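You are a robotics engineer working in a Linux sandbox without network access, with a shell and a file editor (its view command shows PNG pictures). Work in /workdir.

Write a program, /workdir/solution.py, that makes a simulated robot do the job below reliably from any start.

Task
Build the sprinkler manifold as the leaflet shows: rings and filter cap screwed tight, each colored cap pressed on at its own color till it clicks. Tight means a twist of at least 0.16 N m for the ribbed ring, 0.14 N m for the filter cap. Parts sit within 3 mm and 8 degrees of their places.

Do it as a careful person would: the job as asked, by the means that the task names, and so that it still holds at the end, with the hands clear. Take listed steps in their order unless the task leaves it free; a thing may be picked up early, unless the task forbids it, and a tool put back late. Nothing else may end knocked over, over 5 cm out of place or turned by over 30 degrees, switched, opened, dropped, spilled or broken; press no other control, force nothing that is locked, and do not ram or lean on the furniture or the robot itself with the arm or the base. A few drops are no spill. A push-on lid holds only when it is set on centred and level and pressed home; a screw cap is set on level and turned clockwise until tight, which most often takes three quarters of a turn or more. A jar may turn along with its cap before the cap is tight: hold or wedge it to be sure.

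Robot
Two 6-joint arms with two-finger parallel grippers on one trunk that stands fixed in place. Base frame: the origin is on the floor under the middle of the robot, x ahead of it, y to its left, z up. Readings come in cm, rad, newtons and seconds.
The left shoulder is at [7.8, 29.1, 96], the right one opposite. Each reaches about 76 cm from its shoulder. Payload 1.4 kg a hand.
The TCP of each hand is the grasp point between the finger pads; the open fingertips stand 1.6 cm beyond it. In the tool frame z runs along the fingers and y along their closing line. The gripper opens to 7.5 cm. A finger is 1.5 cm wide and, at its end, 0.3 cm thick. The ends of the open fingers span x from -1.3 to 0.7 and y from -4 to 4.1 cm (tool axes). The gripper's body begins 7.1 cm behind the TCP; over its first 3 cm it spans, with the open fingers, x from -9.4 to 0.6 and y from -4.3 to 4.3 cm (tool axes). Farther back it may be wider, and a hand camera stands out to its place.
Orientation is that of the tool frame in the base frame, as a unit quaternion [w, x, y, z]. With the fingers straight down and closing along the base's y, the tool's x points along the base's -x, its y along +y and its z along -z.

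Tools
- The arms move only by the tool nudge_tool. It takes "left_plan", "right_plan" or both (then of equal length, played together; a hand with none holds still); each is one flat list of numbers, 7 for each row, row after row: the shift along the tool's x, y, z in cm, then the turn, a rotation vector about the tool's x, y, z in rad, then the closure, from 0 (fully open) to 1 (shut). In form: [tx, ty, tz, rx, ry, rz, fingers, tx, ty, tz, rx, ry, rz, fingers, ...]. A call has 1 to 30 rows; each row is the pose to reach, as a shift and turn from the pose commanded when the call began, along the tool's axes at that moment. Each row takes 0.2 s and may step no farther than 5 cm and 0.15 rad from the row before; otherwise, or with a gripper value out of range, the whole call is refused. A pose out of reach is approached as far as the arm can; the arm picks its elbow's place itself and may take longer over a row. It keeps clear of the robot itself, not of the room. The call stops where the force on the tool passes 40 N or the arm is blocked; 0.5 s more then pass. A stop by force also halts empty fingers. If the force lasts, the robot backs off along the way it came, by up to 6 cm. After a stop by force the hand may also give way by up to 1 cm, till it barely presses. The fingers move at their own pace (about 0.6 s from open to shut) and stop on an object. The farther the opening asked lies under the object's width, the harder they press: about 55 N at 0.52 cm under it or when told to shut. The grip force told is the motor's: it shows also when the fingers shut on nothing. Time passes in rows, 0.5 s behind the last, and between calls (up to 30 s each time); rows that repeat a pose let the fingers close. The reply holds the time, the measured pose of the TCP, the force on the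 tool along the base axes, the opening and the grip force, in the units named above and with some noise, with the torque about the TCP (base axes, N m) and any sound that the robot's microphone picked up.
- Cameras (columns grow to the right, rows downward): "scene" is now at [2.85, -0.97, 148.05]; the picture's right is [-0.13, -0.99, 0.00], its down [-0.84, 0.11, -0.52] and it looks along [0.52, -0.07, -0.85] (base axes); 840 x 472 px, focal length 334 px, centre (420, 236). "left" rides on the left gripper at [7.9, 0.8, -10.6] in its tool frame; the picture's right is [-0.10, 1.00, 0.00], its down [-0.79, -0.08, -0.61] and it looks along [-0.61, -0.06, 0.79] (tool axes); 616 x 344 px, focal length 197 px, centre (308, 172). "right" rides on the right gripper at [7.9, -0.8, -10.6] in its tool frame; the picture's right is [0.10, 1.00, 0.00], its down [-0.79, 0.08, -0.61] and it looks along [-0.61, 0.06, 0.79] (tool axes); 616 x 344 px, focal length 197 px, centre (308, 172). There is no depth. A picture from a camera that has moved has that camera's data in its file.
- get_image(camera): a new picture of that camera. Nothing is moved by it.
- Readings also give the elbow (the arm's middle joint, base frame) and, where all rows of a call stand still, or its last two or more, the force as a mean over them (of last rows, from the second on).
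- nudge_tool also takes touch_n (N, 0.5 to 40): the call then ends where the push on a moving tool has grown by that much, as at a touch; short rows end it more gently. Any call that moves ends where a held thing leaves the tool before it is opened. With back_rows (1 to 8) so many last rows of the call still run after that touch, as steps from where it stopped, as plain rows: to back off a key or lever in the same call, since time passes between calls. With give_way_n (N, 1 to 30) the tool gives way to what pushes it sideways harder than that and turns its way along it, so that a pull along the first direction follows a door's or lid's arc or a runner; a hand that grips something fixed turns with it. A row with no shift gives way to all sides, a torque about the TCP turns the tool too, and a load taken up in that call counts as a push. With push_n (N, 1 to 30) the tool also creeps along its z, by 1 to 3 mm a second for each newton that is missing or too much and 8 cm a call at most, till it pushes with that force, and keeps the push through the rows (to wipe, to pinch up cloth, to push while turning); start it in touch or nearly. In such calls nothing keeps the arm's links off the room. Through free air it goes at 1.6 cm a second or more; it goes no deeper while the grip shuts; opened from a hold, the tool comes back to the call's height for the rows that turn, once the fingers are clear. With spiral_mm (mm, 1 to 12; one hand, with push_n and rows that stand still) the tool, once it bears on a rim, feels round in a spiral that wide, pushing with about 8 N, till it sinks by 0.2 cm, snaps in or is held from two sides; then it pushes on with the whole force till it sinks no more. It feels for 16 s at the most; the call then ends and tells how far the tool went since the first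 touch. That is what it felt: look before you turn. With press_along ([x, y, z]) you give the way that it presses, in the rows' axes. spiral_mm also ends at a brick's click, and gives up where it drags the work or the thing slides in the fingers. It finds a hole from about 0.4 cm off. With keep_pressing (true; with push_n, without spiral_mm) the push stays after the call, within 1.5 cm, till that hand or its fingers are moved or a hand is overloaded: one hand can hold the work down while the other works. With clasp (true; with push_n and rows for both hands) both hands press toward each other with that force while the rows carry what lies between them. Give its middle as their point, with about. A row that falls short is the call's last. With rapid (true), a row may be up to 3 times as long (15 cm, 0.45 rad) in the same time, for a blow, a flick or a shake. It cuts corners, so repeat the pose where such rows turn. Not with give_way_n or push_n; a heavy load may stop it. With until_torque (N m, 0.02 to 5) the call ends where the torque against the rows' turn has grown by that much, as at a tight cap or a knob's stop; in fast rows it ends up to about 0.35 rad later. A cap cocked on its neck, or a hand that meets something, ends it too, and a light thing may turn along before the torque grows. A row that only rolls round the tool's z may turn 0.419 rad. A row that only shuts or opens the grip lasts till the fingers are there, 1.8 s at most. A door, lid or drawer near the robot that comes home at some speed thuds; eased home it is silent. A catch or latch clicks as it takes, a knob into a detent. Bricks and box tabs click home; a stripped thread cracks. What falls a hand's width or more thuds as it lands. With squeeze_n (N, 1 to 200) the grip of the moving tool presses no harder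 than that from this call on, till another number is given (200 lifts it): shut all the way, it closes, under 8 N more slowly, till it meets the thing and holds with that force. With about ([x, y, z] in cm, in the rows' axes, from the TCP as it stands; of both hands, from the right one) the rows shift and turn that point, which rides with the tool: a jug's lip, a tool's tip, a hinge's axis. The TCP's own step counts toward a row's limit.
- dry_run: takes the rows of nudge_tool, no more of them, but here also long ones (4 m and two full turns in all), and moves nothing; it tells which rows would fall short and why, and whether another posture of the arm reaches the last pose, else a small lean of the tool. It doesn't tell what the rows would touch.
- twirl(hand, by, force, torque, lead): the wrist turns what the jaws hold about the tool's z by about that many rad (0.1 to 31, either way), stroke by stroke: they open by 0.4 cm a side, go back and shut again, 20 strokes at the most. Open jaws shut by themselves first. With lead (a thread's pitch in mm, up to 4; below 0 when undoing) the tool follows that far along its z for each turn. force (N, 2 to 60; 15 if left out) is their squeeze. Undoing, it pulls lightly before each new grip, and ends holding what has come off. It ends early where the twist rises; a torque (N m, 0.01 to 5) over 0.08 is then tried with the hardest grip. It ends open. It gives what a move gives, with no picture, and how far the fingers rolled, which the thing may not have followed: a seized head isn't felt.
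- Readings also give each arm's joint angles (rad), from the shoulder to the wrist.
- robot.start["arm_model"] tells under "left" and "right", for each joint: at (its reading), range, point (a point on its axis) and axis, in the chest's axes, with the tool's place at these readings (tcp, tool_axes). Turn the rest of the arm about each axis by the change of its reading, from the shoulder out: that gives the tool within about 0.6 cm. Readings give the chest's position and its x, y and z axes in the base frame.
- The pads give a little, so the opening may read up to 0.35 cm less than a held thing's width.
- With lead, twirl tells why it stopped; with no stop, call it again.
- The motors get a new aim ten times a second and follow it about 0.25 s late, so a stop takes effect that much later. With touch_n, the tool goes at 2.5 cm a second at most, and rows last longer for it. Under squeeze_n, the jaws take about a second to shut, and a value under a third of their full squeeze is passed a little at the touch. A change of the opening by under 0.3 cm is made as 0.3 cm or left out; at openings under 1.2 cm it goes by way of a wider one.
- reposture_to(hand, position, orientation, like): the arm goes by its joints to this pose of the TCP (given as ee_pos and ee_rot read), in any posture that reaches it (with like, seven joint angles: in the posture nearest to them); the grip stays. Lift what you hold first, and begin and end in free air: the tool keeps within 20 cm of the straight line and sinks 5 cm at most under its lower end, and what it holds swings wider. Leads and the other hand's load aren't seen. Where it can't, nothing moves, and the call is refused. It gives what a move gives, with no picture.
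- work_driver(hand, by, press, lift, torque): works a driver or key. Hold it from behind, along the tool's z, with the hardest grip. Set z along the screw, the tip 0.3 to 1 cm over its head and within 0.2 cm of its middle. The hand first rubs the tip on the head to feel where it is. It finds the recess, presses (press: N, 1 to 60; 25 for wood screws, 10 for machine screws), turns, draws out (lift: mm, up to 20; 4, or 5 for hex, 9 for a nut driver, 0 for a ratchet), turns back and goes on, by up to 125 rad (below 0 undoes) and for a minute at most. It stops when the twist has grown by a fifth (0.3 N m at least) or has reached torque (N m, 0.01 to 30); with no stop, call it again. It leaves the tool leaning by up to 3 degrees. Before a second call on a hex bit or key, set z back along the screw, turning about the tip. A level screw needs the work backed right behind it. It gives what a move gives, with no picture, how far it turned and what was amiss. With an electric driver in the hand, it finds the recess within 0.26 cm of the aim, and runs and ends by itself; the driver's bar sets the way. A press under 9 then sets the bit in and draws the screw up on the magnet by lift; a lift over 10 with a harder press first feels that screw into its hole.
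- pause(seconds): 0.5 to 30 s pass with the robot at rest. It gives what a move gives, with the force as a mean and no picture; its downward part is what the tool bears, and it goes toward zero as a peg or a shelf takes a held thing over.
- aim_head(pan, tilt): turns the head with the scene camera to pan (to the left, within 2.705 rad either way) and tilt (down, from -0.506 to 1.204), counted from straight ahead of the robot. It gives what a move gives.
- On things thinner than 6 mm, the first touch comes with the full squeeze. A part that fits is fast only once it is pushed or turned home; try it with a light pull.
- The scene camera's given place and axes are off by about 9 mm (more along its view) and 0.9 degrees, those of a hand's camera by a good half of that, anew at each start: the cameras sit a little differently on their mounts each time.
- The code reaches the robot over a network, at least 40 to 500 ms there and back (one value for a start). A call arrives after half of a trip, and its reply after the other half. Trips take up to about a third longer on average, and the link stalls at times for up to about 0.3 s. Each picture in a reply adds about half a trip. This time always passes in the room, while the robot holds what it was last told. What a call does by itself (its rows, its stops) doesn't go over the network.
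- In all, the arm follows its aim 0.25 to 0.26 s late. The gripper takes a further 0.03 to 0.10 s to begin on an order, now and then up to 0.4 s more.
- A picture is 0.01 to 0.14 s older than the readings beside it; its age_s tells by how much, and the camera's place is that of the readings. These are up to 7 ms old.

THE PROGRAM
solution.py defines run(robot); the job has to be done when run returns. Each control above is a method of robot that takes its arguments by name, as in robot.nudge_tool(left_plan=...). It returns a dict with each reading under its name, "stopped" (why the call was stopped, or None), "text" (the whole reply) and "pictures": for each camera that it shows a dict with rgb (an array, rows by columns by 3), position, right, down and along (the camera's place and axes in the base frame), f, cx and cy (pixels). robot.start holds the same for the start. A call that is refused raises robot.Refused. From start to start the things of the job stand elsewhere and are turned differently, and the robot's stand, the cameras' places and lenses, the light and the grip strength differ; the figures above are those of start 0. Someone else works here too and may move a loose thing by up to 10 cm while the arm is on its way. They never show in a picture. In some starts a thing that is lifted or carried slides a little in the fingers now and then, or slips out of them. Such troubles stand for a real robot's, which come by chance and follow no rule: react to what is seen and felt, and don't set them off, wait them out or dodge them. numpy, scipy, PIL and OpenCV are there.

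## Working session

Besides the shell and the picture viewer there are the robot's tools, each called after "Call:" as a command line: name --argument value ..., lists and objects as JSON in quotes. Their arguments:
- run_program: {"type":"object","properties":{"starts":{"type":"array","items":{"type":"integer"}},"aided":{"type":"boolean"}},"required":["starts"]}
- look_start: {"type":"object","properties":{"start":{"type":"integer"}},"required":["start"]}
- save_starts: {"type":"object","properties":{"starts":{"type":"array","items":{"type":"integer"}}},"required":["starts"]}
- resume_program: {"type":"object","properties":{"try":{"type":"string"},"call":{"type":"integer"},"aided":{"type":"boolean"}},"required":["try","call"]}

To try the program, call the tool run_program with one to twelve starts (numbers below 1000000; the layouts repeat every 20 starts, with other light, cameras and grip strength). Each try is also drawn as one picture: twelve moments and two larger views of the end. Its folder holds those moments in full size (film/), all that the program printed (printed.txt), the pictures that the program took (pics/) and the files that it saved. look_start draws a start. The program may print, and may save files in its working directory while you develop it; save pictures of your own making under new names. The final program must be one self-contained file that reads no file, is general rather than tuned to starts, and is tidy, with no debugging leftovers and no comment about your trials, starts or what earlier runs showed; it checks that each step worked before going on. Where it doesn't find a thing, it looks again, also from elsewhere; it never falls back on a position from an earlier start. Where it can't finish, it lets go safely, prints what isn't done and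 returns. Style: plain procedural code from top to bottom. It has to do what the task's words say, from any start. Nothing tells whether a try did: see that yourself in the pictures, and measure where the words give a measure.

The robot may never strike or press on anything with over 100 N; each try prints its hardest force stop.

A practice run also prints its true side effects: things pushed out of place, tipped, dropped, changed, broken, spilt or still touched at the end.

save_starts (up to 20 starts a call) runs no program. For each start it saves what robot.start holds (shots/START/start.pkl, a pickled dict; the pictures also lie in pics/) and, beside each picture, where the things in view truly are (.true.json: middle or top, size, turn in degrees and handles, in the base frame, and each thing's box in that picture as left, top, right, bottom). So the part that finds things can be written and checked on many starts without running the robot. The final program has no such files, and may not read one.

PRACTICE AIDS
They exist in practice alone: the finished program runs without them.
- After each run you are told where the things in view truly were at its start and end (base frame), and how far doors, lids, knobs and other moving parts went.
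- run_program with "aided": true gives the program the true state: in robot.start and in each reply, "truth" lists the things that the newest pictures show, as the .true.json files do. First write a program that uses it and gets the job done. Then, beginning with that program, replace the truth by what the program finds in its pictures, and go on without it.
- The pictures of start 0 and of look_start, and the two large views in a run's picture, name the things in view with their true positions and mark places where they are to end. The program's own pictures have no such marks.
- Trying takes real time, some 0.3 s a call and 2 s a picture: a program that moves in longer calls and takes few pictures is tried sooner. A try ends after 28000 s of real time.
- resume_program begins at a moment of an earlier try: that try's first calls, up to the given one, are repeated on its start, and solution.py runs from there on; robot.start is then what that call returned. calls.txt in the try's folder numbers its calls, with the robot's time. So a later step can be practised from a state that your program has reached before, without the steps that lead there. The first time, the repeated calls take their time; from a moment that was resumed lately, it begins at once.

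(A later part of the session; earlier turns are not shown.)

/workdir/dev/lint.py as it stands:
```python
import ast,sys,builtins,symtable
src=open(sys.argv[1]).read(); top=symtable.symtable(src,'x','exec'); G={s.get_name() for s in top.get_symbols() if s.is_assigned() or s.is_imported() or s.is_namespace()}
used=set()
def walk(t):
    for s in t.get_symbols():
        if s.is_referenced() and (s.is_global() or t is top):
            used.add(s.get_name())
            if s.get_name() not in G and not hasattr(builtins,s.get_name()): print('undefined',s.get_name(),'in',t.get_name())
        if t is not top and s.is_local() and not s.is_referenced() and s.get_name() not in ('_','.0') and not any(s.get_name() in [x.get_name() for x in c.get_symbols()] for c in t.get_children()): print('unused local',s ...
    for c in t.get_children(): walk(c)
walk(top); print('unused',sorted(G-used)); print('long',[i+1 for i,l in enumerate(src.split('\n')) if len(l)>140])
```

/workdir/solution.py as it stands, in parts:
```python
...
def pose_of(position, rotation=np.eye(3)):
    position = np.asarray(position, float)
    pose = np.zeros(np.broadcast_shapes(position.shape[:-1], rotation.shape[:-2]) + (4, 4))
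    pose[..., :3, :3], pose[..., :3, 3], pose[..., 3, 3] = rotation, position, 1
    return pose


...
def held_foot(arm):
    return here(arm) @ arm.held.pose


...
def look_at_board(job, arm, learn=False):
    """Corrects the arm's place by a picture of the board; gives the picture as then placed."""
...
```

```bash
cd /workdir && sed -n 1010,1400p solution.py
```

```text
def settle(job, arm, pose, tolerance, tries=4):
    """Moves to the pose, and aims off against what the joints' friction leaves."""
    aim = pose
    for _ in range(tries):
        done = move(job, arm, aim)
        miss = (here(arm) - pose)[:3, 3]
        if not done or np.linalg.norm(miss * [1, 1, 0.3]) < tolerance:
            break
        aim = pose_of(-np.clip(0.5 * miss + 0.3 * (pose - aim)[:3, 3], -0.25, 0.25)) @ pose


def downward(arm):
    return (-here(arm)[2, :3]).tolist()


def lower(job, arm, depth, force=4):
    """Goes down in short steps by this much, or till the tool bears on something; tells whether it does."""
    start, height = aimed(arm), here(arm)[2, 3]
    for down in np.linspace(0, depth, int(depth / 0.22) + 2)[1:]:
        if not move(job, arm, raised(start, -down)) or arm.force[2] > force or here(arm)[2, 3] > height - down + 0.5:
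            return True
    return False


def held_foot(arm):
    return here(arm) @ arm.held.pose


def is_small(kind):
    """Tells whether a part is too small to tell its distance by its size."""
    return RADIUS[kind] < 1


def sight_information(kind, sight):
    """What a picture tells of a part's place: much across the line of sight, and little along it."""
    along = np.outer(sight, sight)
    return (np.eye(3) - along) / 0.05 ** 2 + along / (3 if is_small(kind) else 0.35) ** 2


def measure_held(job, arm, view):
    """Fits the held part to the picture, also as if it had slid down; tells whether it fitted."""
    kind, tool, foot = arm.held.kind, here(arm)[:3, :3], held_foot(arm)
    sight = unit(foot[:3, 3] - view.C)
    prior = np.zeros((6, 6))
    prior[:3, :3] = np.eye(3) / 0.4 ** 2 + np.outer(sight, sight) * is_small(kind) / 0.15 ** 2
    prior[3:, 3:] = tool @ np.diag(np.array([0.01, 0.03, 0.01]) ** -2) @ tool.T
    fit = fit_part(job, view, kind, foot, prior, (7, 5, 3, 2, 2))
    for slide in np.arange(0.5, HEIGHT[kind] - GRIPS[kind][0] + 0.5, 0.5) if fit.share < 0.6 else ():
        other = fit_part(job, view, kind, raised(foot, -slide), prior, (5, 4, 3, 2, 2))
        fit = other if other.share > max(fit.share + 0.1, 0.55) else fit
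    # A picture tells distance and tilt only roughly, so small changes of these count in part.
    middle = pose_of(HEIGHT[kind] / 2 * UP)
    change, information = motion_between(foot @ middle, fit.pose @ middle), sight_information(kind, sight)
    if not is_small(kind):
        change[:3] = np.linalg.solve(information + spread((0.25, 0.25, 0.6), 1)[:3, :3], information @ change[:3])
    if np.linalg.norm(change[3:]) < 0.08:
        change[3:] *= 0.3
    fit.pose = moved(foot @ middle, change) @ inv(middle)
    if fit.share > 0.45:
        arm.held.pose = inv(here(arm)) @ fit.pose
    return fit.share > 0.45


def holds(arm):
    return abs(arm.opening - 2 * arm.held.radius + 0.1) < 0.35


def weigh_in(arm, part, seen, information):
    """Weighs a measurement into the part's place; what it says of the height goes to the arm."""
    part.doubt = inv(inv(part.doubt) + information)
    at = part.at + part.doubt @ information @ (seen - part.at)
    part.at = at * [1, 1, 0]
    arm.trim[2] -= at[2]


def sight_part(job, arm, part, view):
    """Measures a part on the table; tells whether the picture agrees that it stands there."""
    sight = unit(part.at + HEIGHT[part.kind] / 2 * UP - view.C)
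    prior = spread(0.4, (0.002, 0.002, 0.002 if stands(part) else 0.1))
    prior[:3, :3] += np.outer(sight, sight) / (0.1 if is_small(part.kind) else 0.4) ** 2
    fit = fit_part(job, view, part.kind, pose_of(part.at) @ part.rest, prior, (7, 4, 3, 2, 2))
    if fit.share > 0.22:
        weigh_in(arm, part, part.at + fit.motion[:3], sight_information(part.kind, sight) * min(fit.count / 25, 1) ** 2)
    return fit.share > 0.22 or fit.expected <= 30


def feel_height(job, arm, part, goal):
    """Sets the open fingertips lightly on the table, or on the part's brim, unless they might meet something else."""
    floor = max([top for _, top, radius, *_ in SHAPES[part.kind] if radius > arm.opening / 2 + 0.3], default=0)
    balls, low = hand_balls(arm, arm.opening), raised(goal, floor - grip_of(part)[0])
    if clearance(low[None], balls, obstacles(job, part), -2.0 * (balls[:, 2] > 0))[0] < 0.25:
        return
    settle(job, arm, raised(goal, 2), 0.15, 2)
    move(job, arm, raised(aimed(arm), -1.7))
    if lower(job, arm, 2, max(arm.force[2], 0) + 4):
        gap = placed(here(arm), np.vstack([finger_corners(arm.opening, side)[:, 0] for side in (-1, 1)]))[:, 2].min() - floor
        if gap < 1.2:
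            weigh_in(arm, part, part.at + gap * UP, np.outer(UP, UP) / 0.1 ** 2)


def find_anew(job, arm, part):
    """Looks for a part near where it was last seen; gives the picture, or None if it is not there."""
    view = look_at_board(job, arm)
    found = locate(view, fixtures(job), part)
    if found is None or np.linalg.norm(found - part.at) > (2.5 if arm.sighted else 4):
        return None
    part.at, part.doubt = found, np.diag([1, 1, min(0.1 + 0.015 * from_plate(found), 0.35) if arm.sighted else 0.8]) ** 2
    return view


def approach(job, arm, part, grip):
    """Brings the open jaws round the part, picture by picture; tells whether they are there."""
    grip, arm.closure = pose_of(-part.at) @ grip, 1 - jaw_width(part) / FULL_OPENING
    if not travel(job, arm, drawn_in(arm, raised(pose_of(part.at) @ grip, 6))):
        return False
    view = find_anew(job, arm, part)
    for height in (2, 0, 0, 0, None):
        if view is None or not sight_part(job, arm, part, view):
            return False
        miss = np.linalg.norm((here(arm) - pose_of(part.at) @ grip)[:3, 3])
        if miss < 0.17 or height is None:
            return miss < 0.45
        part.doubt += np.eye(3) * (0.04 + 0.012 * miss) ** 2
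        if height and grip_of(part)[1] < 1:
            feel_height(job, arm, part, pose_of(part.at) @ grip)
        settle(job, arm, raised(pose_of(part.at) @ grip, height), 0.08)
        view = None if arm.stopped else hand_view(job, arm)


def pick(job, arm, part, grip):
    """Takes the part from the table with this grip and lifts it; tells whether it is in the hand."""
    if not approach(job, arm, part, grip):
        return False
    _, radius, squeeze = grip_of(part)
    arm.held = SimpleNamespace(kind=part.kind, radius=radius, pose=inv(here(arm)) @ pose_of(part.at) @ part.rest)
    arm.held.pose[1, 3] = 0
    set_jaws(job, arm, 0, squeeze_n=squeeze, hold=4)
    if not holds(arm):
        let_go(job, arm, 0.8)
        return False
    job.loose = [other for other in job.loose if other is not part]
    move(job, arm, raised(here(arm), 2))
    measure_held(job, arm, hand_view(job, arm))
    return holds(arm)


def plan_rake(job, arm, part):
    """The best way to draw a far part into reach: its merit, the pose with a shut fingertip over an edge, and the pull."""
    away, tubes = unit((part.at - arm.base[:3, 3]) * [1, 1, 0]), obstacles(job, part)
    _, top, radius, hole, _ = [piece for piece in SHAPES[part.kind] if piece[2] > 0.5][-1]
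    if not stands(part):
        top, radius, hole = 2 * placed(part.rest, HEIGHT[part.kind] / 2 * UP)[2], 0, 0
    tilt, roll, beyond = grid(np.arange(0.7, 1.26, 0.05), [-np.pi / 2, np.pi / 2], [0.6, -0.3] if hole < 1.2 else [0.6]).T
    tips, cost = part.at + np.outer(beyond + (-hole if hole > 1.2 else radius), away) + top * UP, tilt + 0.4 * (beyond < 0)
    poses, plans = facing(arm, tips, tilt, 0.0, roll) @ pose_of([0, 0, -FINGER[0, 0]]), [(-np.inf, None, None)]

    def grip_after(shift):
        return merits(arm, grip_poses(arm, part.kind, part.at + shift), jaw_width(part), tubes).max()

    to_beat = grip_after(0) + 0.1 - 0.2 * len(misses_at(job, part)) if stands(part) else -np.inf
    for angle in (0, -0.5, 0.5):
        merit, way = merits(arm, poses, 0, tubes) - cost - abs(angle) / 2, -spin(UP, angle) @ away
        for length in range(2, 10):
            merit = np.minimum(merit, merits(arm, pose_of(length * way) @ poses, 0, tubes) - cost)
            if merit.max() == -np.inf or room_at(job, part.at + length * way, part) < RADIUS[part.kind] + 0.5:
                break
            grip = grip_after((length - RAKE_LAG) * way)
            if grip >= to_beat:
                worth = merit.max() + np.clip(grip, -1, 1) + 0.1 * min(length, 4 if stands(part) else 7) - 0.01 * length
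                plans.append((worth, poses[merit.argmax()], length * way))
    return max(plans, key=lambda plan: plan[0])


def rake(job, arm, part, pose, pull):
    """Draws the part over the table under a fingertip; tells whether it was where expected."""
    arm.closure, pose = 1.0, pose_of(-part.at) @ pose
    if not travel(job, arm, drawn_in(arm, raised(pose_of(part.at) @ pose, 4), 3)):
        return False
    for height in (1.5, 0.6):
        view = find_anew(job, arm, part)
        if view is None:
            return False
        sight_part(job, arm, part, view)
        settle(job, arm, raised(pose_of(part.at) @ pose, height), 0.15, 2)
    stroke = pose_of(np.outer(np.r_[np.zeros(8), np.linspace(0, 1, 16)], pull)) @ aimed(arm)
    send(job, arm, joints_for(arm, stroke), push_n=1, press_along=downward(arm))
    move(job, arm, raised(aimed(arm), 5))
    part.at = part.at + (here(arm) - stroke[0])[:3, 3] * [1, 1, 0]
    return True


# ---------------------------------------------------------------- putting a part in its place

HOVER = 0.3


def carrying_poses(arm, foot):
    """The tool's poses, all around, at which the held part stands upright at foot."""
    axis = arm.held.pose[:3, 2]
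    level = pose_of(arm.held.pose[:3, 3], np.array([unit(cross(Y_AXIS, axis)), unit(cross(axis, cross(Y_AXIS, axis))), axis]).T)
    return pose_of(foot, spin(UP, np.arange(0, 2 * np.pi, 0.05))) @ inv(level)


def carrying_pose(arm, foot):
    """Of those poses, the one nearest to the present one."""
    now = held_foot(arm)
    upright = turn(cross(now[:3, 2], UP)) @ now[:3, :3]
    return pose_of(foot, upright) @ inv(arm.held.pose)


def best_carrying(job, arm, foot, rise):
    """Of those poses, the one with the highest merit, and that merit."""
    poses = carrying_poses(arm, foot)
    merit = merits(arm, poses, arm.opening + 0.6, obstacles(job), rise)
    return poses[merit.argmax() if merit.max() > -np.inf else joint_room(arm, raised(poses, rise)).argmax()], merit.max()


def carry(job, arm, foot, rise):
    """Brings the held part to this height above foot, from the best side; tells whether it got there."""
    goal = raised(best_carrying(job, arm, foot, rise)[0], rise)
    return any(arm.opening > 0.5 and travel(job, arm, goal) for _ in range(2))


def let_go(job, arm, gap=0.5, rise=3):
    arm.closure = 1 - min(arm.opening + 2 * gap, FULL_OPENING) / FULL_OPENING
    send(job, arm, [arm.aim, arm.aim, arm.q], hold=2)
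    move(job, arm, raised(here(arm), rise))
    arm.held = None


def set_down(job, arm, spot):
    """Stands the held part on the table; tells whether it got there."""
    carry(job, arm, spot, 2)
    arrived = arm.opening > 0.5
    if arrived:
        measure_held(job, arm, hand_view(job, arm))
        move(job, arm, carrying_pose(arm, spot + 0.5 * UP))
        lower(job, arm, 1.8, 3)
        job.loose.insert(0, SimpleNamespace(kind=arm.held.kind, rest=UPRIGHT, at=held_foot(arm)[:3, 3] * [1, 1, 0]))
    let_go(job, arm)
    return arrived


def look_at_board(job, arm, learn=False):
    """Corrects the arm's place by a picture of the board; gives the picture as then placed."""
    picture = take_picture(job, arm)
    view = placed_view(arm, picture)
    if arm.held:
        view = mask_tubes(view, part_tubes(arm.held.kind, *held_foot(arm)[:3, [3, 2]].T), 7)
    arm.sighted = sight_board(job, arm, view, learn)
    return placed_view(arm, picture)


def hover(job, arm, step, height):
    """Brings the held part over its place, with its foot at this height; tells whether it is there."""
    if not carry(job, arm, step.at, step.rise):
        return False
    view, target = look_at_board(job, arm, learn=True), np.r_[step.at[:2], height]
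    measured = step.kind != "spring" and measure_held(job, arm, view)
    if not holds(arm) or not (measured or is_small(step.kind)):
        return False
    if step.clear > step.entry:
        settle(job, arm, carrying_pose(arm, np.r_[step.at[:2], step.clear + 0.4]), 0.1, 2)
    settle(job, arm, carrying_pose(arm, target), 0.04, 2)
    look_at_board(job, arm)
    settle(job, arm, carrying_pose(arm, target), 0.04)
    return holds(arm) and np.linalg.norm(held_foot(arm)[:3, 3] - target) < 0.5


def feel_round(job, arm, width):
    send(job, arm, [arm.aim], push_n=6, spiral_mm=width, press_along=downward(arm))


def aim_anew(job, arm, step, view, attempt):
    """Measures the held part where it rests on the rim, lifts it, and aims again, a little aside each time."""
    if step.kind != "spring":
        measure_held(job, arm, view)
    foot = held_foot(arm)
    sight, drop = foot[:3, 3] - view.C, step.entry - foot[2, 3]
    if abs(drop) < 0.5:
        arm.held.pose = inv(here(arm)) @ pose_of(sight * drop / min(sight[2], -0.5 * np.linalg.norm(sight))) @ foot
    move(job, arm, raised(here(arm), max(drop, 0) + 0.6))
    if not arm.aim_known:
        renew_aim(job, arm)
    aside = 0.07 * np.sqrt(attempt) * spin(UP, 2.4 * attempt) @ X_AXIS
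    target = np.r_[step.at[:2], step.entry + HOVER] + aside
    settle(job, arm, carrying_pose(arm, target), 0.04, 1)
    look_at_board(job, arm)
    settle(job, arm, carrying_pose(arm, target), 0.04)


def insert(job, arm, step):
    """Lowers the held part into its place; a short one feels round for the way when it bears early. Tells whether it is in."""
    if not hover(job, arm, step, step.entry + HOVER):
        return False
    inside, short = max((step.at[2] + step.entry) / 2 + 0.05, step.entry - 1.5), HEIGHT[step.kind] < 4
    for attempt in range(3 if short else 14):
        bears = lower(job, arm, HOVER + 0.8, 5 if short else 3.5) and held_foot(arm)[2, 3] > (inside if short else step.entry - 0.4)
        if bears and short:
            feel_round(job, arm, 4 + attempt)
        if step.at[2] + 1.2 < held_foot(arm)[2, 3] < step.entry - 0.35:
            move(job, arm, raised(aimed(arm), step.at[2] + 0.5 - held_foot(arm)[2, 3]), step=0.5, touch_n=14)
        if arm.force[2] < 5 and (short or not bears):
            lower(job, arm, max(held_foot(arm)[2, 3] - step.at[2], 0) + 0.7, 5)
        view = look_at_board(job, arm)
        if not holds(arm):
            break
        if held_foot(arm)[2, 3] < inside and np.linalg.norm(held_foot(arm)[:2, 3] - step.at[:2]) < 1:
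            return True
        aim_anew(job, arm, step, view, attempt)
    return False


def put_in(job, arm, step):
    if not insert(job, arm, step):
        return False
    let_go(job, arm, 0.25)
    return True


# ---------------------------------------------------------------- screwing and pressing

TIGHT, SCREWING_SQUEEZE, HARDEST_PRESS = 0.33, 22, 34


def stroke_range(job, arm, kind, foot):
    """The longest run of grips, at one tilt, round a part on the board; from its anticlockwise end on."""
    poses = grip_poses(arm, kind, foot)
    good = (merits(arm, poses, 2 * GRIPS[kind][1] + 1.2, obstacles(job)) > -np.inf) & (joint_room(arm, poses) > 0.25)
    poses, good = poses.reshape(len(TILTS), len(YAWS), 4, 4)[:, ::-1], good.reshape(len(TILTS), -1)[:, ::-1]
    runs = [(k, run[row[run]]) for k, row in enumerate(good) for run in np.split(np.arange(len(row)), np.flatnonzero(~row))]
    k, run = max(runs, key=lambda r: min(len(r[1]), 21) - 20 * abs(TILTS[r[0]]) - 100 * (len(r[1]) < 6))
    spare = max(len(run) - 21, 0) // 2
    return poses[k, run[spare:len(run) - spare]]


def turned(pose, centre, angles):
    """The pose, turned about the upright line through centre."""
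    return pose_of(centre, spin(UP, angles)) @ pose_of(-centre) @ pose


def is_fast(job, arm):
    """Tells by a light pull whether the held part has caught; if not, it ends lifted."""
    start = here(arm)
    for up in np.arange(0.25, 1.6, 0.25):
        move(job, arm, raised(start, up))
        risen = here(arm)[2, 3] - start[2, 3]
        if risen > 0.7:
            return False
        if up - risen > (0.45 if arm.force[2] < -10 else 0.7):
            break
    move(job, arm, start)
    return True


def sits(job, arm, step, slack):
    """Lowers the held part till it bears; tells whether it then is as deep and as central as on its thread."""
    lower(job, arm, 2)
    view = look_at_board(job, arm)
    foot = held_foot(arm)[:3, 3]
    return foot[2] < step.entry + slack and np.linalg.norm((foot - step.at)[:2]) < 1.5 * slack


def start_thread(job, arm, step):
    """Sets the held part on its thread and gives it a first turn; gives that angle, or 0 if it does not catch."""
    if not hover(job, arm, step, step.entry + 0.6):
        return 0
    for attempt in range(5):
        seated = sits(job, arm, step, 0.2) and not attempt
        if not seated:
            feel_round(job, arm, 3 + attempt)
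        if seated or sits(job, arm, step, 0.3):
            first = turned(aimed(arm), held_foot(arm)[:3, 3], np.linspace(0, -0.6, 13))
            count = max(np.argmin(np.r_[merits(arm, first, arm.opening, obstacles(job)) > -np.inf, False]), 2)
            play(job, arm, joints_for(arm, raised(first, -np.linspace(0, 0.08, 13))[:count]))
            if arm.force[2] < 3:
                lower(job, arm, 0.4, 3)
            if is_fast(job, arm):
                return 0.05 * count
            move(job, arm, raised(first[0], 1))
            lower(job, arm, 2)
        if not holds(arm):
            break
        aim_anew(job, arm, step, look_at_board(job, arm), attempt)
    return 0


def screw_on(job, arm, step):
    """Turns the held part clockwise onto its thread, in strokes, until it is tight; tells whether it is."""
```

```bash
cd /workdir && sed -n 1400,1802p solution.py
```

```text
    """Turns the held part clockwise onto its thread, in strokes, until it is tight; tells whether it is."""
    total, width = start_thread(job, arm, step), 2 * GRIPS[step.kind][1] + 1.0
    if not total:
        return False
    arm.held = None
    set_jaws(job, arm, width, hold=3)
    poses = stroke_range(job, arm, step.kind, np.r_[step.at[:2], step.entry])
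    at, twist = len(poses) // 2, 0
    travel(job, arm, raised(poses[at], 0.5))
    look_at_board(job, arm)
    while total < 25 and twist < TIGHT:
        stroke = raised(poses, -min(THREAD_LEAD * total / (2 * np.pi), step.entry - step.at[2]))
        play(job, arm, np.vstack([arm.aim, joints_for(arm, stroke[at::-1])]))
        set_jaws(job, arm, 0, squeeze_n=SCREWING_SQUEEZE, hold=4)
        if abs(arm.opening - width + 1.1) > 0.5:
            at = 0
            break
        play(job, arm, joints_for(arm, raised(stroke, -np.linspace(0.03, 0.12, len(stroke)))), until_torque=TIGHT)
        at, twist = np.abs(motion_between(stroke, aimed(arm))[:, 5]).argmin(), arm.moment[2]
        total += 0.1 * at + 0.05
        # A stop eases the twist, so it is built up again in small steps and read.
        while twist < TIGHT and at < len(stroke) - 2 and send(job, arm, [joints_for(arm, turned(aimed(arm), step.at, -0.035))]):
            total, at, twist = total + 0.035, np.abs(motion_between(stroke, aimed(arm))[:, 5]).argmin(), arm.moment[2]
        set_jaws(job, arm, width, hold=3)
    set_jaws(job, arm, width)
    play(job, arm, np.vstack([arm.aim, joints_for(arm, stroke[np.linspace(at, len(stroke) // 2, len(stroke)).astype(int)])]))
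    move(job, arm, raised(aimed(arm), 3))
    return twist >= TIGHT


def clicked(job):
    return any(sound.startswith(("snap", "click")) for sound in job.sounds)


def press(job, arm, hardest):
    """Bears down harder and harder until there is a click."""
    for _ in range(16):
        if clicked(job) or arm.force[2] > hardest or not move(job, arm, raised(aimed(arm), -0.15)):
            break
    move(job, arm, here(arm))


def press_on(job, arm, step):
    """Sets the held cap on its stem and presses it home, at last with shut fingertips; tells whether it clicked."""
    job.sounds = []
    if not insert(job, arm, step):
        return False
    press(job, arm, 22)
    let_go(job, arm)
    if not clicked(job):
        set_jaws(job, arm, 0, hold=4)
        over = pose_of(step.at + (HEIGHT[step.kind] + 0.7) * UP, here(arm)[:3, :3]) @ pose_of([0, 0, -FINGER[0, 0]])
        look_at_board(job, arm)
        settle(job, arm, over, 0.08)
        press(job, arm, HARDEST_PRESS)
        move(job, arm, raised(here(arm), 3))
    return clicked(job)


# ---------------------------------------------------------------- getting to know the place

def begin(robot):
    head = make_view(robot.start["pictures"]["scene"])
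    given = pose_of(head.C, head.R)
    find_board(head)
    board = given @ inv(pose_of(head.C, head.R))
    room = inv(pose_of(board[:3, 3], spin(UP, turn_of(board[:3, :3])[2])))
    arms = {name: make_arm(name, robot.start, room) for name in SIDES}
    job = SimpleNamespace(robot=robot, arms=arms, head=pose_of(head.C, head.R), built=[], loose=[], walls=[], misses=[], sounds=[],
                          troubled=set())
    return job


def head_view(job):
    for arm in job.arms.values():
        park(job, arm)
    view = make_view(job.robot.get_image(camera="scene")["pictures"]["scene"])
    view.C, view.R = job.head[:3, 3], job.head[:3, :3]
    fit_camera(view, board_tubes(job), np.zeros(3), spread(1.0, 0.01), (3, 2, 2))
    return view


def learn_arm(job, arm):
    """Looks at the board from several sides to learn how the arm and its camera truly stand."""
    target, fits = np.array([0, 4.0 * SIDES[arm.name], 3]), []
    take_over(job, arm)
    for back, height, tilt, yaw, opening in ((14, 22, 0.3, 0, 7.5), (16, 19, 0.5, 0.45, 5), (16, 19, 0.5, -0.45, 3),
                                             (3, 16, 0.15, 0, 6), (24, 15, 0.65, 0, 4), (0, 17, 0.6, 0.1, 2)):
        pose = facing(arm, target * [1, 1, 0] + height * UP, tilt, yaw)
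        pose[:3, 3] -= back * unit(-pose[:3, 0] * [1, 1, 0])
        arm.closure = 1 - opening / FULL_OPENING
        travel(job, arm, drawn_in(arm, drawn_in(arm, pose, max(distance_from(arm, pose[:3, 3]) - 60, 0))))
        picture = take_picture(job, arm)
        fits.append(fit_mount(arm, picture))
        good = [fit.mount for fit in fits if fit.count > max(other.count for other in fits) - 12]
        arm.mount = moved(arm.given_mount, np.median(motion_between(arm.given_mount, np.array(good)), axis=0))
        sight_board(job, arm, placed_view(arm, picture))


def take_over(job, arm):
    """Clears the way for this arm."""
    for other in job.arms.values():
        if other is not arm:
            park(job, other)


def is_bare(bare, places):
    cells = np.rint((places[..., :2] - [TABLE_X[0], TABLE_Y[0]]) / CELL).astype(int)
    return bare[cells[..., 0].clip(0, len(TABLE_X) - 1), cells[..., 1].clip(0, len(TABLE_Y) - 1)]


def survey(job):
    """Brings the bare cells of the table and the list of loose parts up to date by a picture of the head; gives that."""
    view, tubes = head_view(job), board_tubes(job)
    _, wood, job.bare = survey_table(table_mask(view, tubes))
    surroundings = cv2.morphologyEx(np.uint8(~wood_like(view.rgb, wood)), cv2.MORPH_OPEN, np.ones((33, 33)))
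    table = SimpleNamespace(**{**vars(view), "hidden": cv2.dilate(surroundings, np.ones((5, 5)))})
    front = TABLE_X[np.argmax(job.bare.mean(1) > 0.5)]
    found = [match for match in detect(table, tubes) if front + 0.5 < match.at[0] < 34 and abs(match.at[1]) < 64]
    hidden = [part for part in job.loose if is_bare(job.bare, part.at + rim(0, UP, 0.5 * RADIUS[part.kind])).mean() < 0.7]
    job.loose = found
    job.loose += [part for part in hidden if room_at(job, part.at) > RADIUS[part.kind]]
    return view


def leaflet_wall(job):
    """The leaflet as a row of leaning posts, on the line behind the board at which the bare table ends."""
    x, y, slope = grid(np.arange(12, 34, 0.5), np.arange(-20, 21), np.arange(-0.3, 0.31, 0.04)).T[:, :, None]
    along = np.arange(-21, 22, 1.5)
    lines = np.stack([x + slope * along, y + along], -1)
    scores = is_bare(job.bare, lines - [1.2, 0]).mean(1) - is_bare(job.bare, lines).mean(1)
    return [tube((x + 1, y, 0), unit(UP + 0.5 * X_AXIS), 30, 1.2, 0, WHITE) for x, y in lines[scores.argmax()]]


def zone_names(view):
    """The colours of the labels in front of the valves."""
    labels = [grid([-9.3, -8.1], y + np.arange(-2.7, 2.8, 0.3), [PLATE_TOP]) for y in VALVE_Y]
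    seen = tones(np.median(sample(view.rgb, project(view, labels)), axis=1))
    return min(permutations(ZONE_COLOURS), key=lambda names: np.linalg.norm(seen - tones(np.array([ZONE_COLOURS[n] for n in names]))))


def leaflet_steps(zones):
    """Each part with how it is fitted, the place of its foot, the height at which it goes in, and that which clears all."""
    def step(kind, fit, x, y, seat, entry, clear=None):
        return SimpleNamespace(kind=kind, fit=fit, at=np.array([x, y, seat]), entry=entry, clear=clear or entry,
                               rise=(clear or entry) - seat + 1.2)

    steps = [step("screen", put_in, CUP_X, FILTER_Y, 2.3, 6.14)]
    steps += [step("diaphragm", put_in, CUP_X, y, CUP_FLOOR, CUP_TOP - 0.1) for y in VALVE_Y]
    steps += [step("spring", put_in, CUP_X, y, CUP_FLOOR + 0.3, CUP_FLOOR + 1.53) for y in VALVE_Y]
    steps += [step("bonnet", put_in, CUP_X, y, CUP_TOP - 0.46, CUP_TOP, CUP_FLOOR + 1.9) for y in VALVE_Y]
    steps += [step("filter cap", screw_on, CUP_X, FILTER_Y, 5.3, 6.1, 8.0)]
    steps += [step("ring", screw_on, CUP_X, y, 5.45, 6.1, 8.2) for y in VALVE_Y]
    steps += [step("coil", put_in, STEM_X, y, STEM_FOOT, STEM_TOP) for y in VALVE_Y]
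    steps += [step(name + " cap", press_on, STEM_X, y, 7.85, STEM_TOP) for name, y in zip(zones, VALVE_Y)]
    return steps


# ---------------------------------------------------------------- fetching a part

def candidates(job, kind):
    """The plainest loose parts of this kind, as many as there can be, but for those that close looks have not borne out."""
    parts = [part for part in job.loose if part.kind == kind and len(misses_at(job, part)) < 5]
    return parts[:COUNTS[kind] - sum(part.kind == kind for part in job.built)]


def look_at_spot(job, spot):
    """A picture of this place on the table from the nearer hand; None if that has no room to take one."""
    arm = min(job.arms.values(), key=lambda arm: distance_from(arm, spot))
    poses = facing(arm, np.tile(spot, (len(TILTS), 1)), TILTS) @ pose_of([3, 0, -16])
    good = (joint_room(arm, poses) > 0.1) & (clearance(poses, hand_balls(arm, FULL_OPENING), obstacles(job)) > 2)
    if not good.any():
        return None
    take_over(job, arm)
    arm.closure = 0.0
    travel(job, arm, poses[good.argmax()])
    return look_at_board(job, arm)


def search(job, kind):
    """Looks for a part with the head, and then with the hands from place to place over the table."""
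    survey(job)
    for spot in sorted(grid([-15, 0, 15], [-44, -22, 0, 22, 44], [0]), key=lambda spot: (abs(spot[1]), -spot[0])):
        view = None if candidates(job, kind) else look_at_spot(job, spot)
        for match in detect(view, fixtures(job), spot, 16) if view else ():
            if match.kind == kind and (match.share > 0.7 or room_at(job, match.at) > RADIUS[kind]):
                job.loose = [match] + [part for part in job.loose if np.linalg.norm(part.at - match.at) > 2]
    return candidates(job, kind)


def free_spots(job, giver, taker, spare):
    """Bare places on the table, those nearest to both arms and farthest from other things first."""
    spots = grid(TABLE_X[::6], TABLE_Y[::6], [0])
    room = np.minimum(cv2.distanceTransform(np.uint8(job.bare), cv2.DIST_L2, 5)[::6, ::6].ravel() * CELL, room_at(job, spots, spare))
    cost = np.maximum(distance_from(giver, spots) - 55, 0) / 2 + np.abs(distance_from(taker, spots) - 42) / 2 - 3 * np.minimum(room, 6)
    return [spots[k] for k in np.argsort(cost)[:40:4] if room[k] > 2.8] or [spots[room.argmax()]]


def grip_merit(job, arm, part):
    return grip_merits(job, arm, part)[1].max()


def ease_at(job, arm, step):
    return merits(arm, grip_poses(arm, step.kind, step.at), 2 * GRIPS[step.kind][1] + 0.6, obstacles(job), step.rise).max()


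def recover(job, arm, kind):
    """After a failed move with a part: stands what the hand still holds on the table, and looks where all things are now."""
    if arm.held and arm.opening > 0.5:
        move(job, arm, raised(here(arm), 1))
        set_down(job, arm, max(free_spots(job, arm, arm, None), key=lambda spot: best_carrying(job, arm, spot, 2)[1]))
    arm.held = None
    job.troubled.add(kind)
    survey(job)


def examine(job, arm, part):
    """Looks at a part from three sides to see whether it stands or how it has fallen."""
    (poses, merit), scores, found, arm.closure = grip_merits(job, arm, part), 0, [], 0.0
    for yaw in (-0.9, 0.9, 0):
        pose = poses[np.argmax(merit - 2 * np.abs(grid(TILTS, YAWS)[:, 1] - yaw))]
        lifted = np.array([drawn_in(arm, raised(pose, 2 * RADIUS[part.kind] + height)) for height in range(1, 10)])
        front = part.at - (RADIUS[part.kind] + 1) * unit(-pose[:3, 0] * [1, 1, 0])
        travel(job, arm, lifted[np.argmin(np.r_[is_hidden(job, arm, lifted[:-1], front), False])])
        view = look_at_board(job, arm)
        matches = match_rests(view, obstacles(job, part), part)
        if any(match.share > 0.4 for match in matches):
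            fits = [fit_part(job, view, part.kind, pose_of(match.at) @ match.rest, spread(0.2, 0.002), (3, 2, 2)) for match in matches]
            gain, count, expected = np.array([(match.gain, fit.count, fit.expected) for match, fit in zip(matches, fits)]).T
            scores, found = scores + gain / gain.max() + (count - expected / 2) / (expected.max() + 1), found + [matches]
    part.rest = rests_of(part.kind)[np.argmax(scores)]
    if not stands(part):
        part.at = np.median([matches[np.argmax(scores)].at for matches in found], axis=0)


def plan_turning(job, arm, part):
    """The best way to turn a fallen part towards upright: its merit, the grip, and the pose in which to let go."""
    kind, axis, tilts = part.kind, part.rest[:3, 2], np.arange(-0.8, 1.21, 0.05)
    point = part.at + np.r_[placed(part.rest, waist_of(kind))[:2], grip_of(part)[0]]
    away = point - arm.base[:3, 3]
    yaws = YAWS if axis[2] < -0.9 else np.arctan2(cross(away, axis)[2], away[:2] @ axis[:2]) + np.array([0, np.pi])
    grips = poses_down_to(arm, point, tilts, yaws)
    lean = np.arctan2(cross(grips[:, :3, 1], UP) @ axis, axis[2])
    after = np.arccos(np.cos((lean + grid(tilts, yaws)[:, 0])[:, None] - tilts))
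    after = np.minimum(after, np.pi - after) if kind in SAME_BOTH_WAYS else after
    slack = 0.45 * np.arctan2(RADIUS[kind], HEIGHT[kind] / 2)
    cost = np.min([((after - rest) / slack) ** 2 + 1.3 * rest for rest in [0, *LEANS[kind]]], axis=0)
    # A part that is left lying is easiest to turn further when it lies across the arm.
    across = 0.6 * np.multiply.outer(np.sin(after), np.sin(YAWS[::5])) ** 2
    worth, plans = (merits_at(job, arm, part, grips)[:, None] - cost)[..., None] + across, []
    for spot in free_spots(job, arm, arm, part):
        ends = poses_down_to(arm, spot + max(waist_of(kind)[2] - 0.5, 0.3) * UP, tilts, YAWS[::5])
        total = worth.reshape(len(grips), -1) + merits(arm, ends, jaw_width(part), obstacles(job, part))
        i, j = np.unravel_index(total.argmax(), total.shape)
        plans.append((total[i, j], grips[i], ends[j]))
    return max(plans, key=lambda plan: plan[0])


def turn_up(job, part):
    """Turns a fallen part upright, or one step towards it, on a free place; tells whether there was a way to try."""
    merit, grip, end, arm = max(((*plan_turning(job, arm, part), arm) for arm in job.arms.values()), key=lambda plan: plan[0])
    if merit == -np.inf:
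        return False
    take_over(job, arm)
    if not pick(job, arm, part, grip):
        job.misses.append(grip)
        return True
    if any(arm.opening > 0.5 and travel(job, arm, raised(end, 2.5)) for _ in range(2)):
        move(job, arm, raised(aimed(arm), -1.2))
        lower(job, arm, 2.8, max(arm.force[2], 0) + 4)
        job.loose.append(SimpleNamespace(kind=part.kind, rest=UPRIGHT, at=placed(here(arm), PAD) * [1, 1, 0]))
    let_go(job, arm)
    return True


def may_have_fallen(job, part):
    """Tells whether a part, of a kind with which something has gone wrong, has been missed or is not where it first stood."""
    displaced = np.linalg.norm(job.first_places - part.at, axis=1).min() > 1
    return part.kind in job.troubled and (displaced or misses_at(job, part))


def take(job, arm, part, grip):
    """Takes a part, unless it turns out to have fallen and has to be turned first; tells whether it is in the hand."""
    take_over(job, arm)
    place = part.at
    if may_have_fallen(job, part):
        examine(job, arm, part)
    if stands(part) or not (turn_up(job, part) or rake_nearer(job, [part])):
        part.at, part.rest = place, UPRIGHT
        if pick(job, arm, part, grip):
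            return True
        job.misses.append(grip)
    recover(job, arm, part.kind)
    return False


def rake_nearer(job, parts):
    """Rakes one of these parts nearer; tells whether there was a way to."""
    plans = [(*plan_rake(job, arm, part), arm, part) for part in parts for arm in job.arms.values()
             if 62 < distance_from(arm, part.at) < 82]
    merit, pose, pull, arm, part = max(plans, key=lambda plan: plan[0], default=[-np.inf] * 5)
    if merit > -np.inf:
        take_over(job, arm)
        if not rake(job, arm, part, pose, pull):
            job.misses.append(pose_of(part.at))
        survey(job)
    return merit > -np.inf


def bring_nearer(job, parts, taker, moves=0):
    """Moves one of these parts to where the taker can grip it well; the more moves have gone before, the less it rakes."""
    merit, arm, part = max(((grip_merit(job, arm, part), arm, part) for part in parts for arm in job.arms.values()),
                           key=lambda option: option[0])
    far = min(distance_from(other, part.at) for other in job.arms.values()) > 62
    if far and merit < 0.75 + 0.2 * len(misses_at(job, part)) - 0.1 * moves and rake_nearer(job, parts):
        return
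    options = [(*choose_grip(job, arm, part, spot), spot) for spot in free_spots(job, arm, taker, part)[:4]]
    grip, merit, spot = max(options, key=lambda option: option[1], default=(None, -np.inf, None))
    if merit == -np.inf:
        job.misses.append(pose_of(part.at))
    elif take(job, arm, part, grip) and not set_down(job, arm, spot):
        recover(job, arm, part.kind)


def fetch(job, step):
    """Gets a part for this step into a hand, in a grip that suits its place; gives that arm, or None."""
    ease = {name: ease_at(job, arm, step) for name, arm in job.arms.items()}
    taker, moves = job.arms[max(ease, key=ease.get)], 0
    for _ in range(14):
        parts = candidates(job, step.kind) or search(job, step.kind)
        if not parts:
            break
        options = [(*choose_grip(job, arm, part, step.at, step.rise), arm, part) for part in parts for arm in job.arms.values()
                   if ease[arm.name] > ease[taker.name] - 0.2]
        grip, merit, arm, part = max(options, key=lambda option: option[1])
        if merit < 2 * ease[taker.name] - (0.3 if step.kind in ("spring", "ring", "filter cap") else 0.5) - 0.3 * moves:
            bring_nearer(job, parts, taker, moves)
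            moves += 1
        elif take(job, arm, part, grip):
            return arm
    return None


def clear_behind(job, steps):
    """Brings forward the parts to which the growing manifold would bar the way."""
    for k, step in {step.kind: (k, step) for k, step in enumerate(steps)}.values():
        later = SimpleNamespace(**{**vars(job), "built": steps[:k]})
        for part in candidates(job, step.kind):
            now, then = (max(grip_merit(state, arm, part) for arm in job.arms.values()) for state in (job, later))
            if then < min(now - 0.15, 0.9):
                bring_nearer(job, [part], max(job.arms.values(), key=lambda arm: ease_at(job, arm, step)))


# ---------------------------------------------------------------- the job

def likeness(job, view, kind, foot):
    """Where a part at this place would change the picture, the share that looks more like it than like the place without it."""
    pixels = project(view, foot + HEIGHT[kind] / 2 * UP) + grid(*[np.arange(-45, 46, 1.5)] * 2)
    pixels, tubes = pixels[in_sight(view, pixels)], board_tubes(job)
    bare, full = (tones(cast(view.C, rays(view, pixels), t, BOARD_BOXES)[1]) for t in (tubes, np.vstack([tubes, part_tubes(kind, foot)])))
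    seen, change = tones(sample(view.rgb, pixels[None])[0]), np.linalg.norm(full - bare, axis=1)
    seen -= np.median((seen - bare)[change == 0], axis=0)
    return (np.linalg.norm(seen - full, axis=1) < np.linalg.norm(seen - bare, axis=1))[change > 0.7].mean()


def in_place(job, arm, step):
    """Tells whether a new picture shows the part in its place, and if so enters it as built."""
    for _ in range(2):
        view = look_at_board(job, arm)
        fit = fit_part(job, view, step.kind, pose_of(step.at), spread((0.2, 0.2, 0.03), 0.002), (3, 2, 2))
        if likeness(job, view, step.kind, step.at) > 0.55:
            job.built.append(SimpleNamespace(kind=step.kind, at=fit.pose[:3, 3] if step.kind == "diaphragm" else step.at))
            return True
        move(job, arm, drawn_in(arm, raised(aimed(arm), 3)))
    return False


def do_step(job, step):
    for part in job.built:
        if step.kind == "spring" and part.kind == "diaphragm" and np.linalg.norm(part.at - step.at) < 1:
            step.at[:2] = part.at[:2]
    for _ in range(4):
        arm = fetch(job, step)
        if arm is None:
            break
        if step.fit(job, arm, step) and in_place(job, arm, step):
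            return True
        recover(job, arm, step.kind)
    return False


def run(robot):
    job = begin(robot)
    steps = leaflet_steps(zone_names(survey(job)))
    job.walls, job.first_places = leaflet_wall(job), np.array([np.zeros(3)] + [part.at for part in job.loose])
    for arm in job.arms.values():
        learn_arm(job, arm)
    clear_behind(job, steps)
    while steps and do_step(job, steps[0]):
        steps.pop(0)
    for arm in job.arms.values():
        park(job, arm)
    print("Not done: " + ", ".join(step.kind for step in steps) if steps else "The manifold is built.")
```

```bash
cd /workdir && cat release.py && grep -n "def sits" -A8 src/50_handle.py && grep -n "def begin" -A14 src/60_main.py
```

```text
"""python3 release.py: joins src/*.py without the development hooks into solution.py"""
import glob,re
s=''.join(open(f).read() for f in sorted(glob.glob('/workdir/src/*.py')))
out=[l for l in s.split('\n') if not re.match(r'\s*job\.(note\(|say\(|event\(|room, )',l)]
s='\n'.join(out).rstrip()+'\n'
compile(s,'solution.py','exec')
open('/workdir/solution.py','w').write(s)
print(len(out),'lines; long:',[i+1 for i,l in enumerate(out) if len(l)>140])
483:def sits(job, arm, step, slack):
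484-    """Lowers the held part till it bears; tells whether it then is as deep and as central as on its thread."""
485-    lower(job, arm, 2)
486-    view = look_at_board(job, arm)
487-    job.note("landed", arm, view, step.kind, at=step.at)
488-    foot = held_foot(arm)[:3, 3]
489-    return foot[2] < step.entry + slack and np.linalg.norm((foot - step.at)[:2]) < 1.5 * slack
490-
491-
3:def begin(robot):
4-    head = make_view(robot.start["pictures"]["scene"])
5-    given = pose_of(head.C, head.R)
6-    find_board(head)
7-    board = given @ inv(pose_of(head.C, head.R))
8-    room = inv(pose_of(board[:3, 3], spin(UP, turn_of(board[:3, :3])[2])))
9-    arms = {name: make_arm(name, robot.start, room) for name in SIDES}
10-    job = SimpleNamespace(robot=robot, arms=arms, head=pose_of(head.C, head.R), built=[], loose=[], walls=[], misses=[], sounds=[],
11-                          troubled=set())
12-    job.room, job.note, job.say, job.event = room, *[lambda *a, **k: None] * 3
13-    return job
14-
15-
16-def head_view(job):
17-    for arm in job.arms.values():
```

```bash
cd /workdir && python3 - <<'E'
s=open('release.py').read()
s=s.replace("compile(s,", '''def swap(a,b):
    global s
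    assert s.count(a)==1,a
    s=s.replace(a,b)
swap("""    view = look_at_board(job, arm)
    foot = held_foot(arm)[:3, 3]
""","""    look_at_board(job, arm)
    foot = held_foot(arm)[:3, 3]
""")
swap("""    job = SimpleNamespace(robot=robot, arms=arms, head=pose_of(head.C, head.R), built=[], loose=[], walls=[], misses=[], sounds=[],
                          troubled=set())
    return job
""","""    return SimpleNamespace(robot=robot, arms=arms, head=pose_of(head.C, head.R), built=[], loose=[], walls=[], misses=[], sounds=[],
                           troubled=set())
""")
compile(s,''')
open('release.py','w').write(s)
E
python3 release.py && python3 dev/lint.py solution.py | tail -8; grep -n "job\.\(room\|note\|say\|event\)\b" solution.py; grep -n "SLATE" solution.py; cp solution.py keep/solution_056.py
```

```text
1803 lines; long: []
unused local high in hand_balls
unused local thickness in hand_balls
unused local part in misses_at
unused local room in begin
unused local front in survey
unused local slack in plan_turning
unused ['SLATE', 'run']
long []
22:SLATE = (135, 140, 155)
42:    "screen": [(a, b, 1.22, 0.94, ZONE_COLOURS["blue"] if b - a < 1 else SLATE)
```

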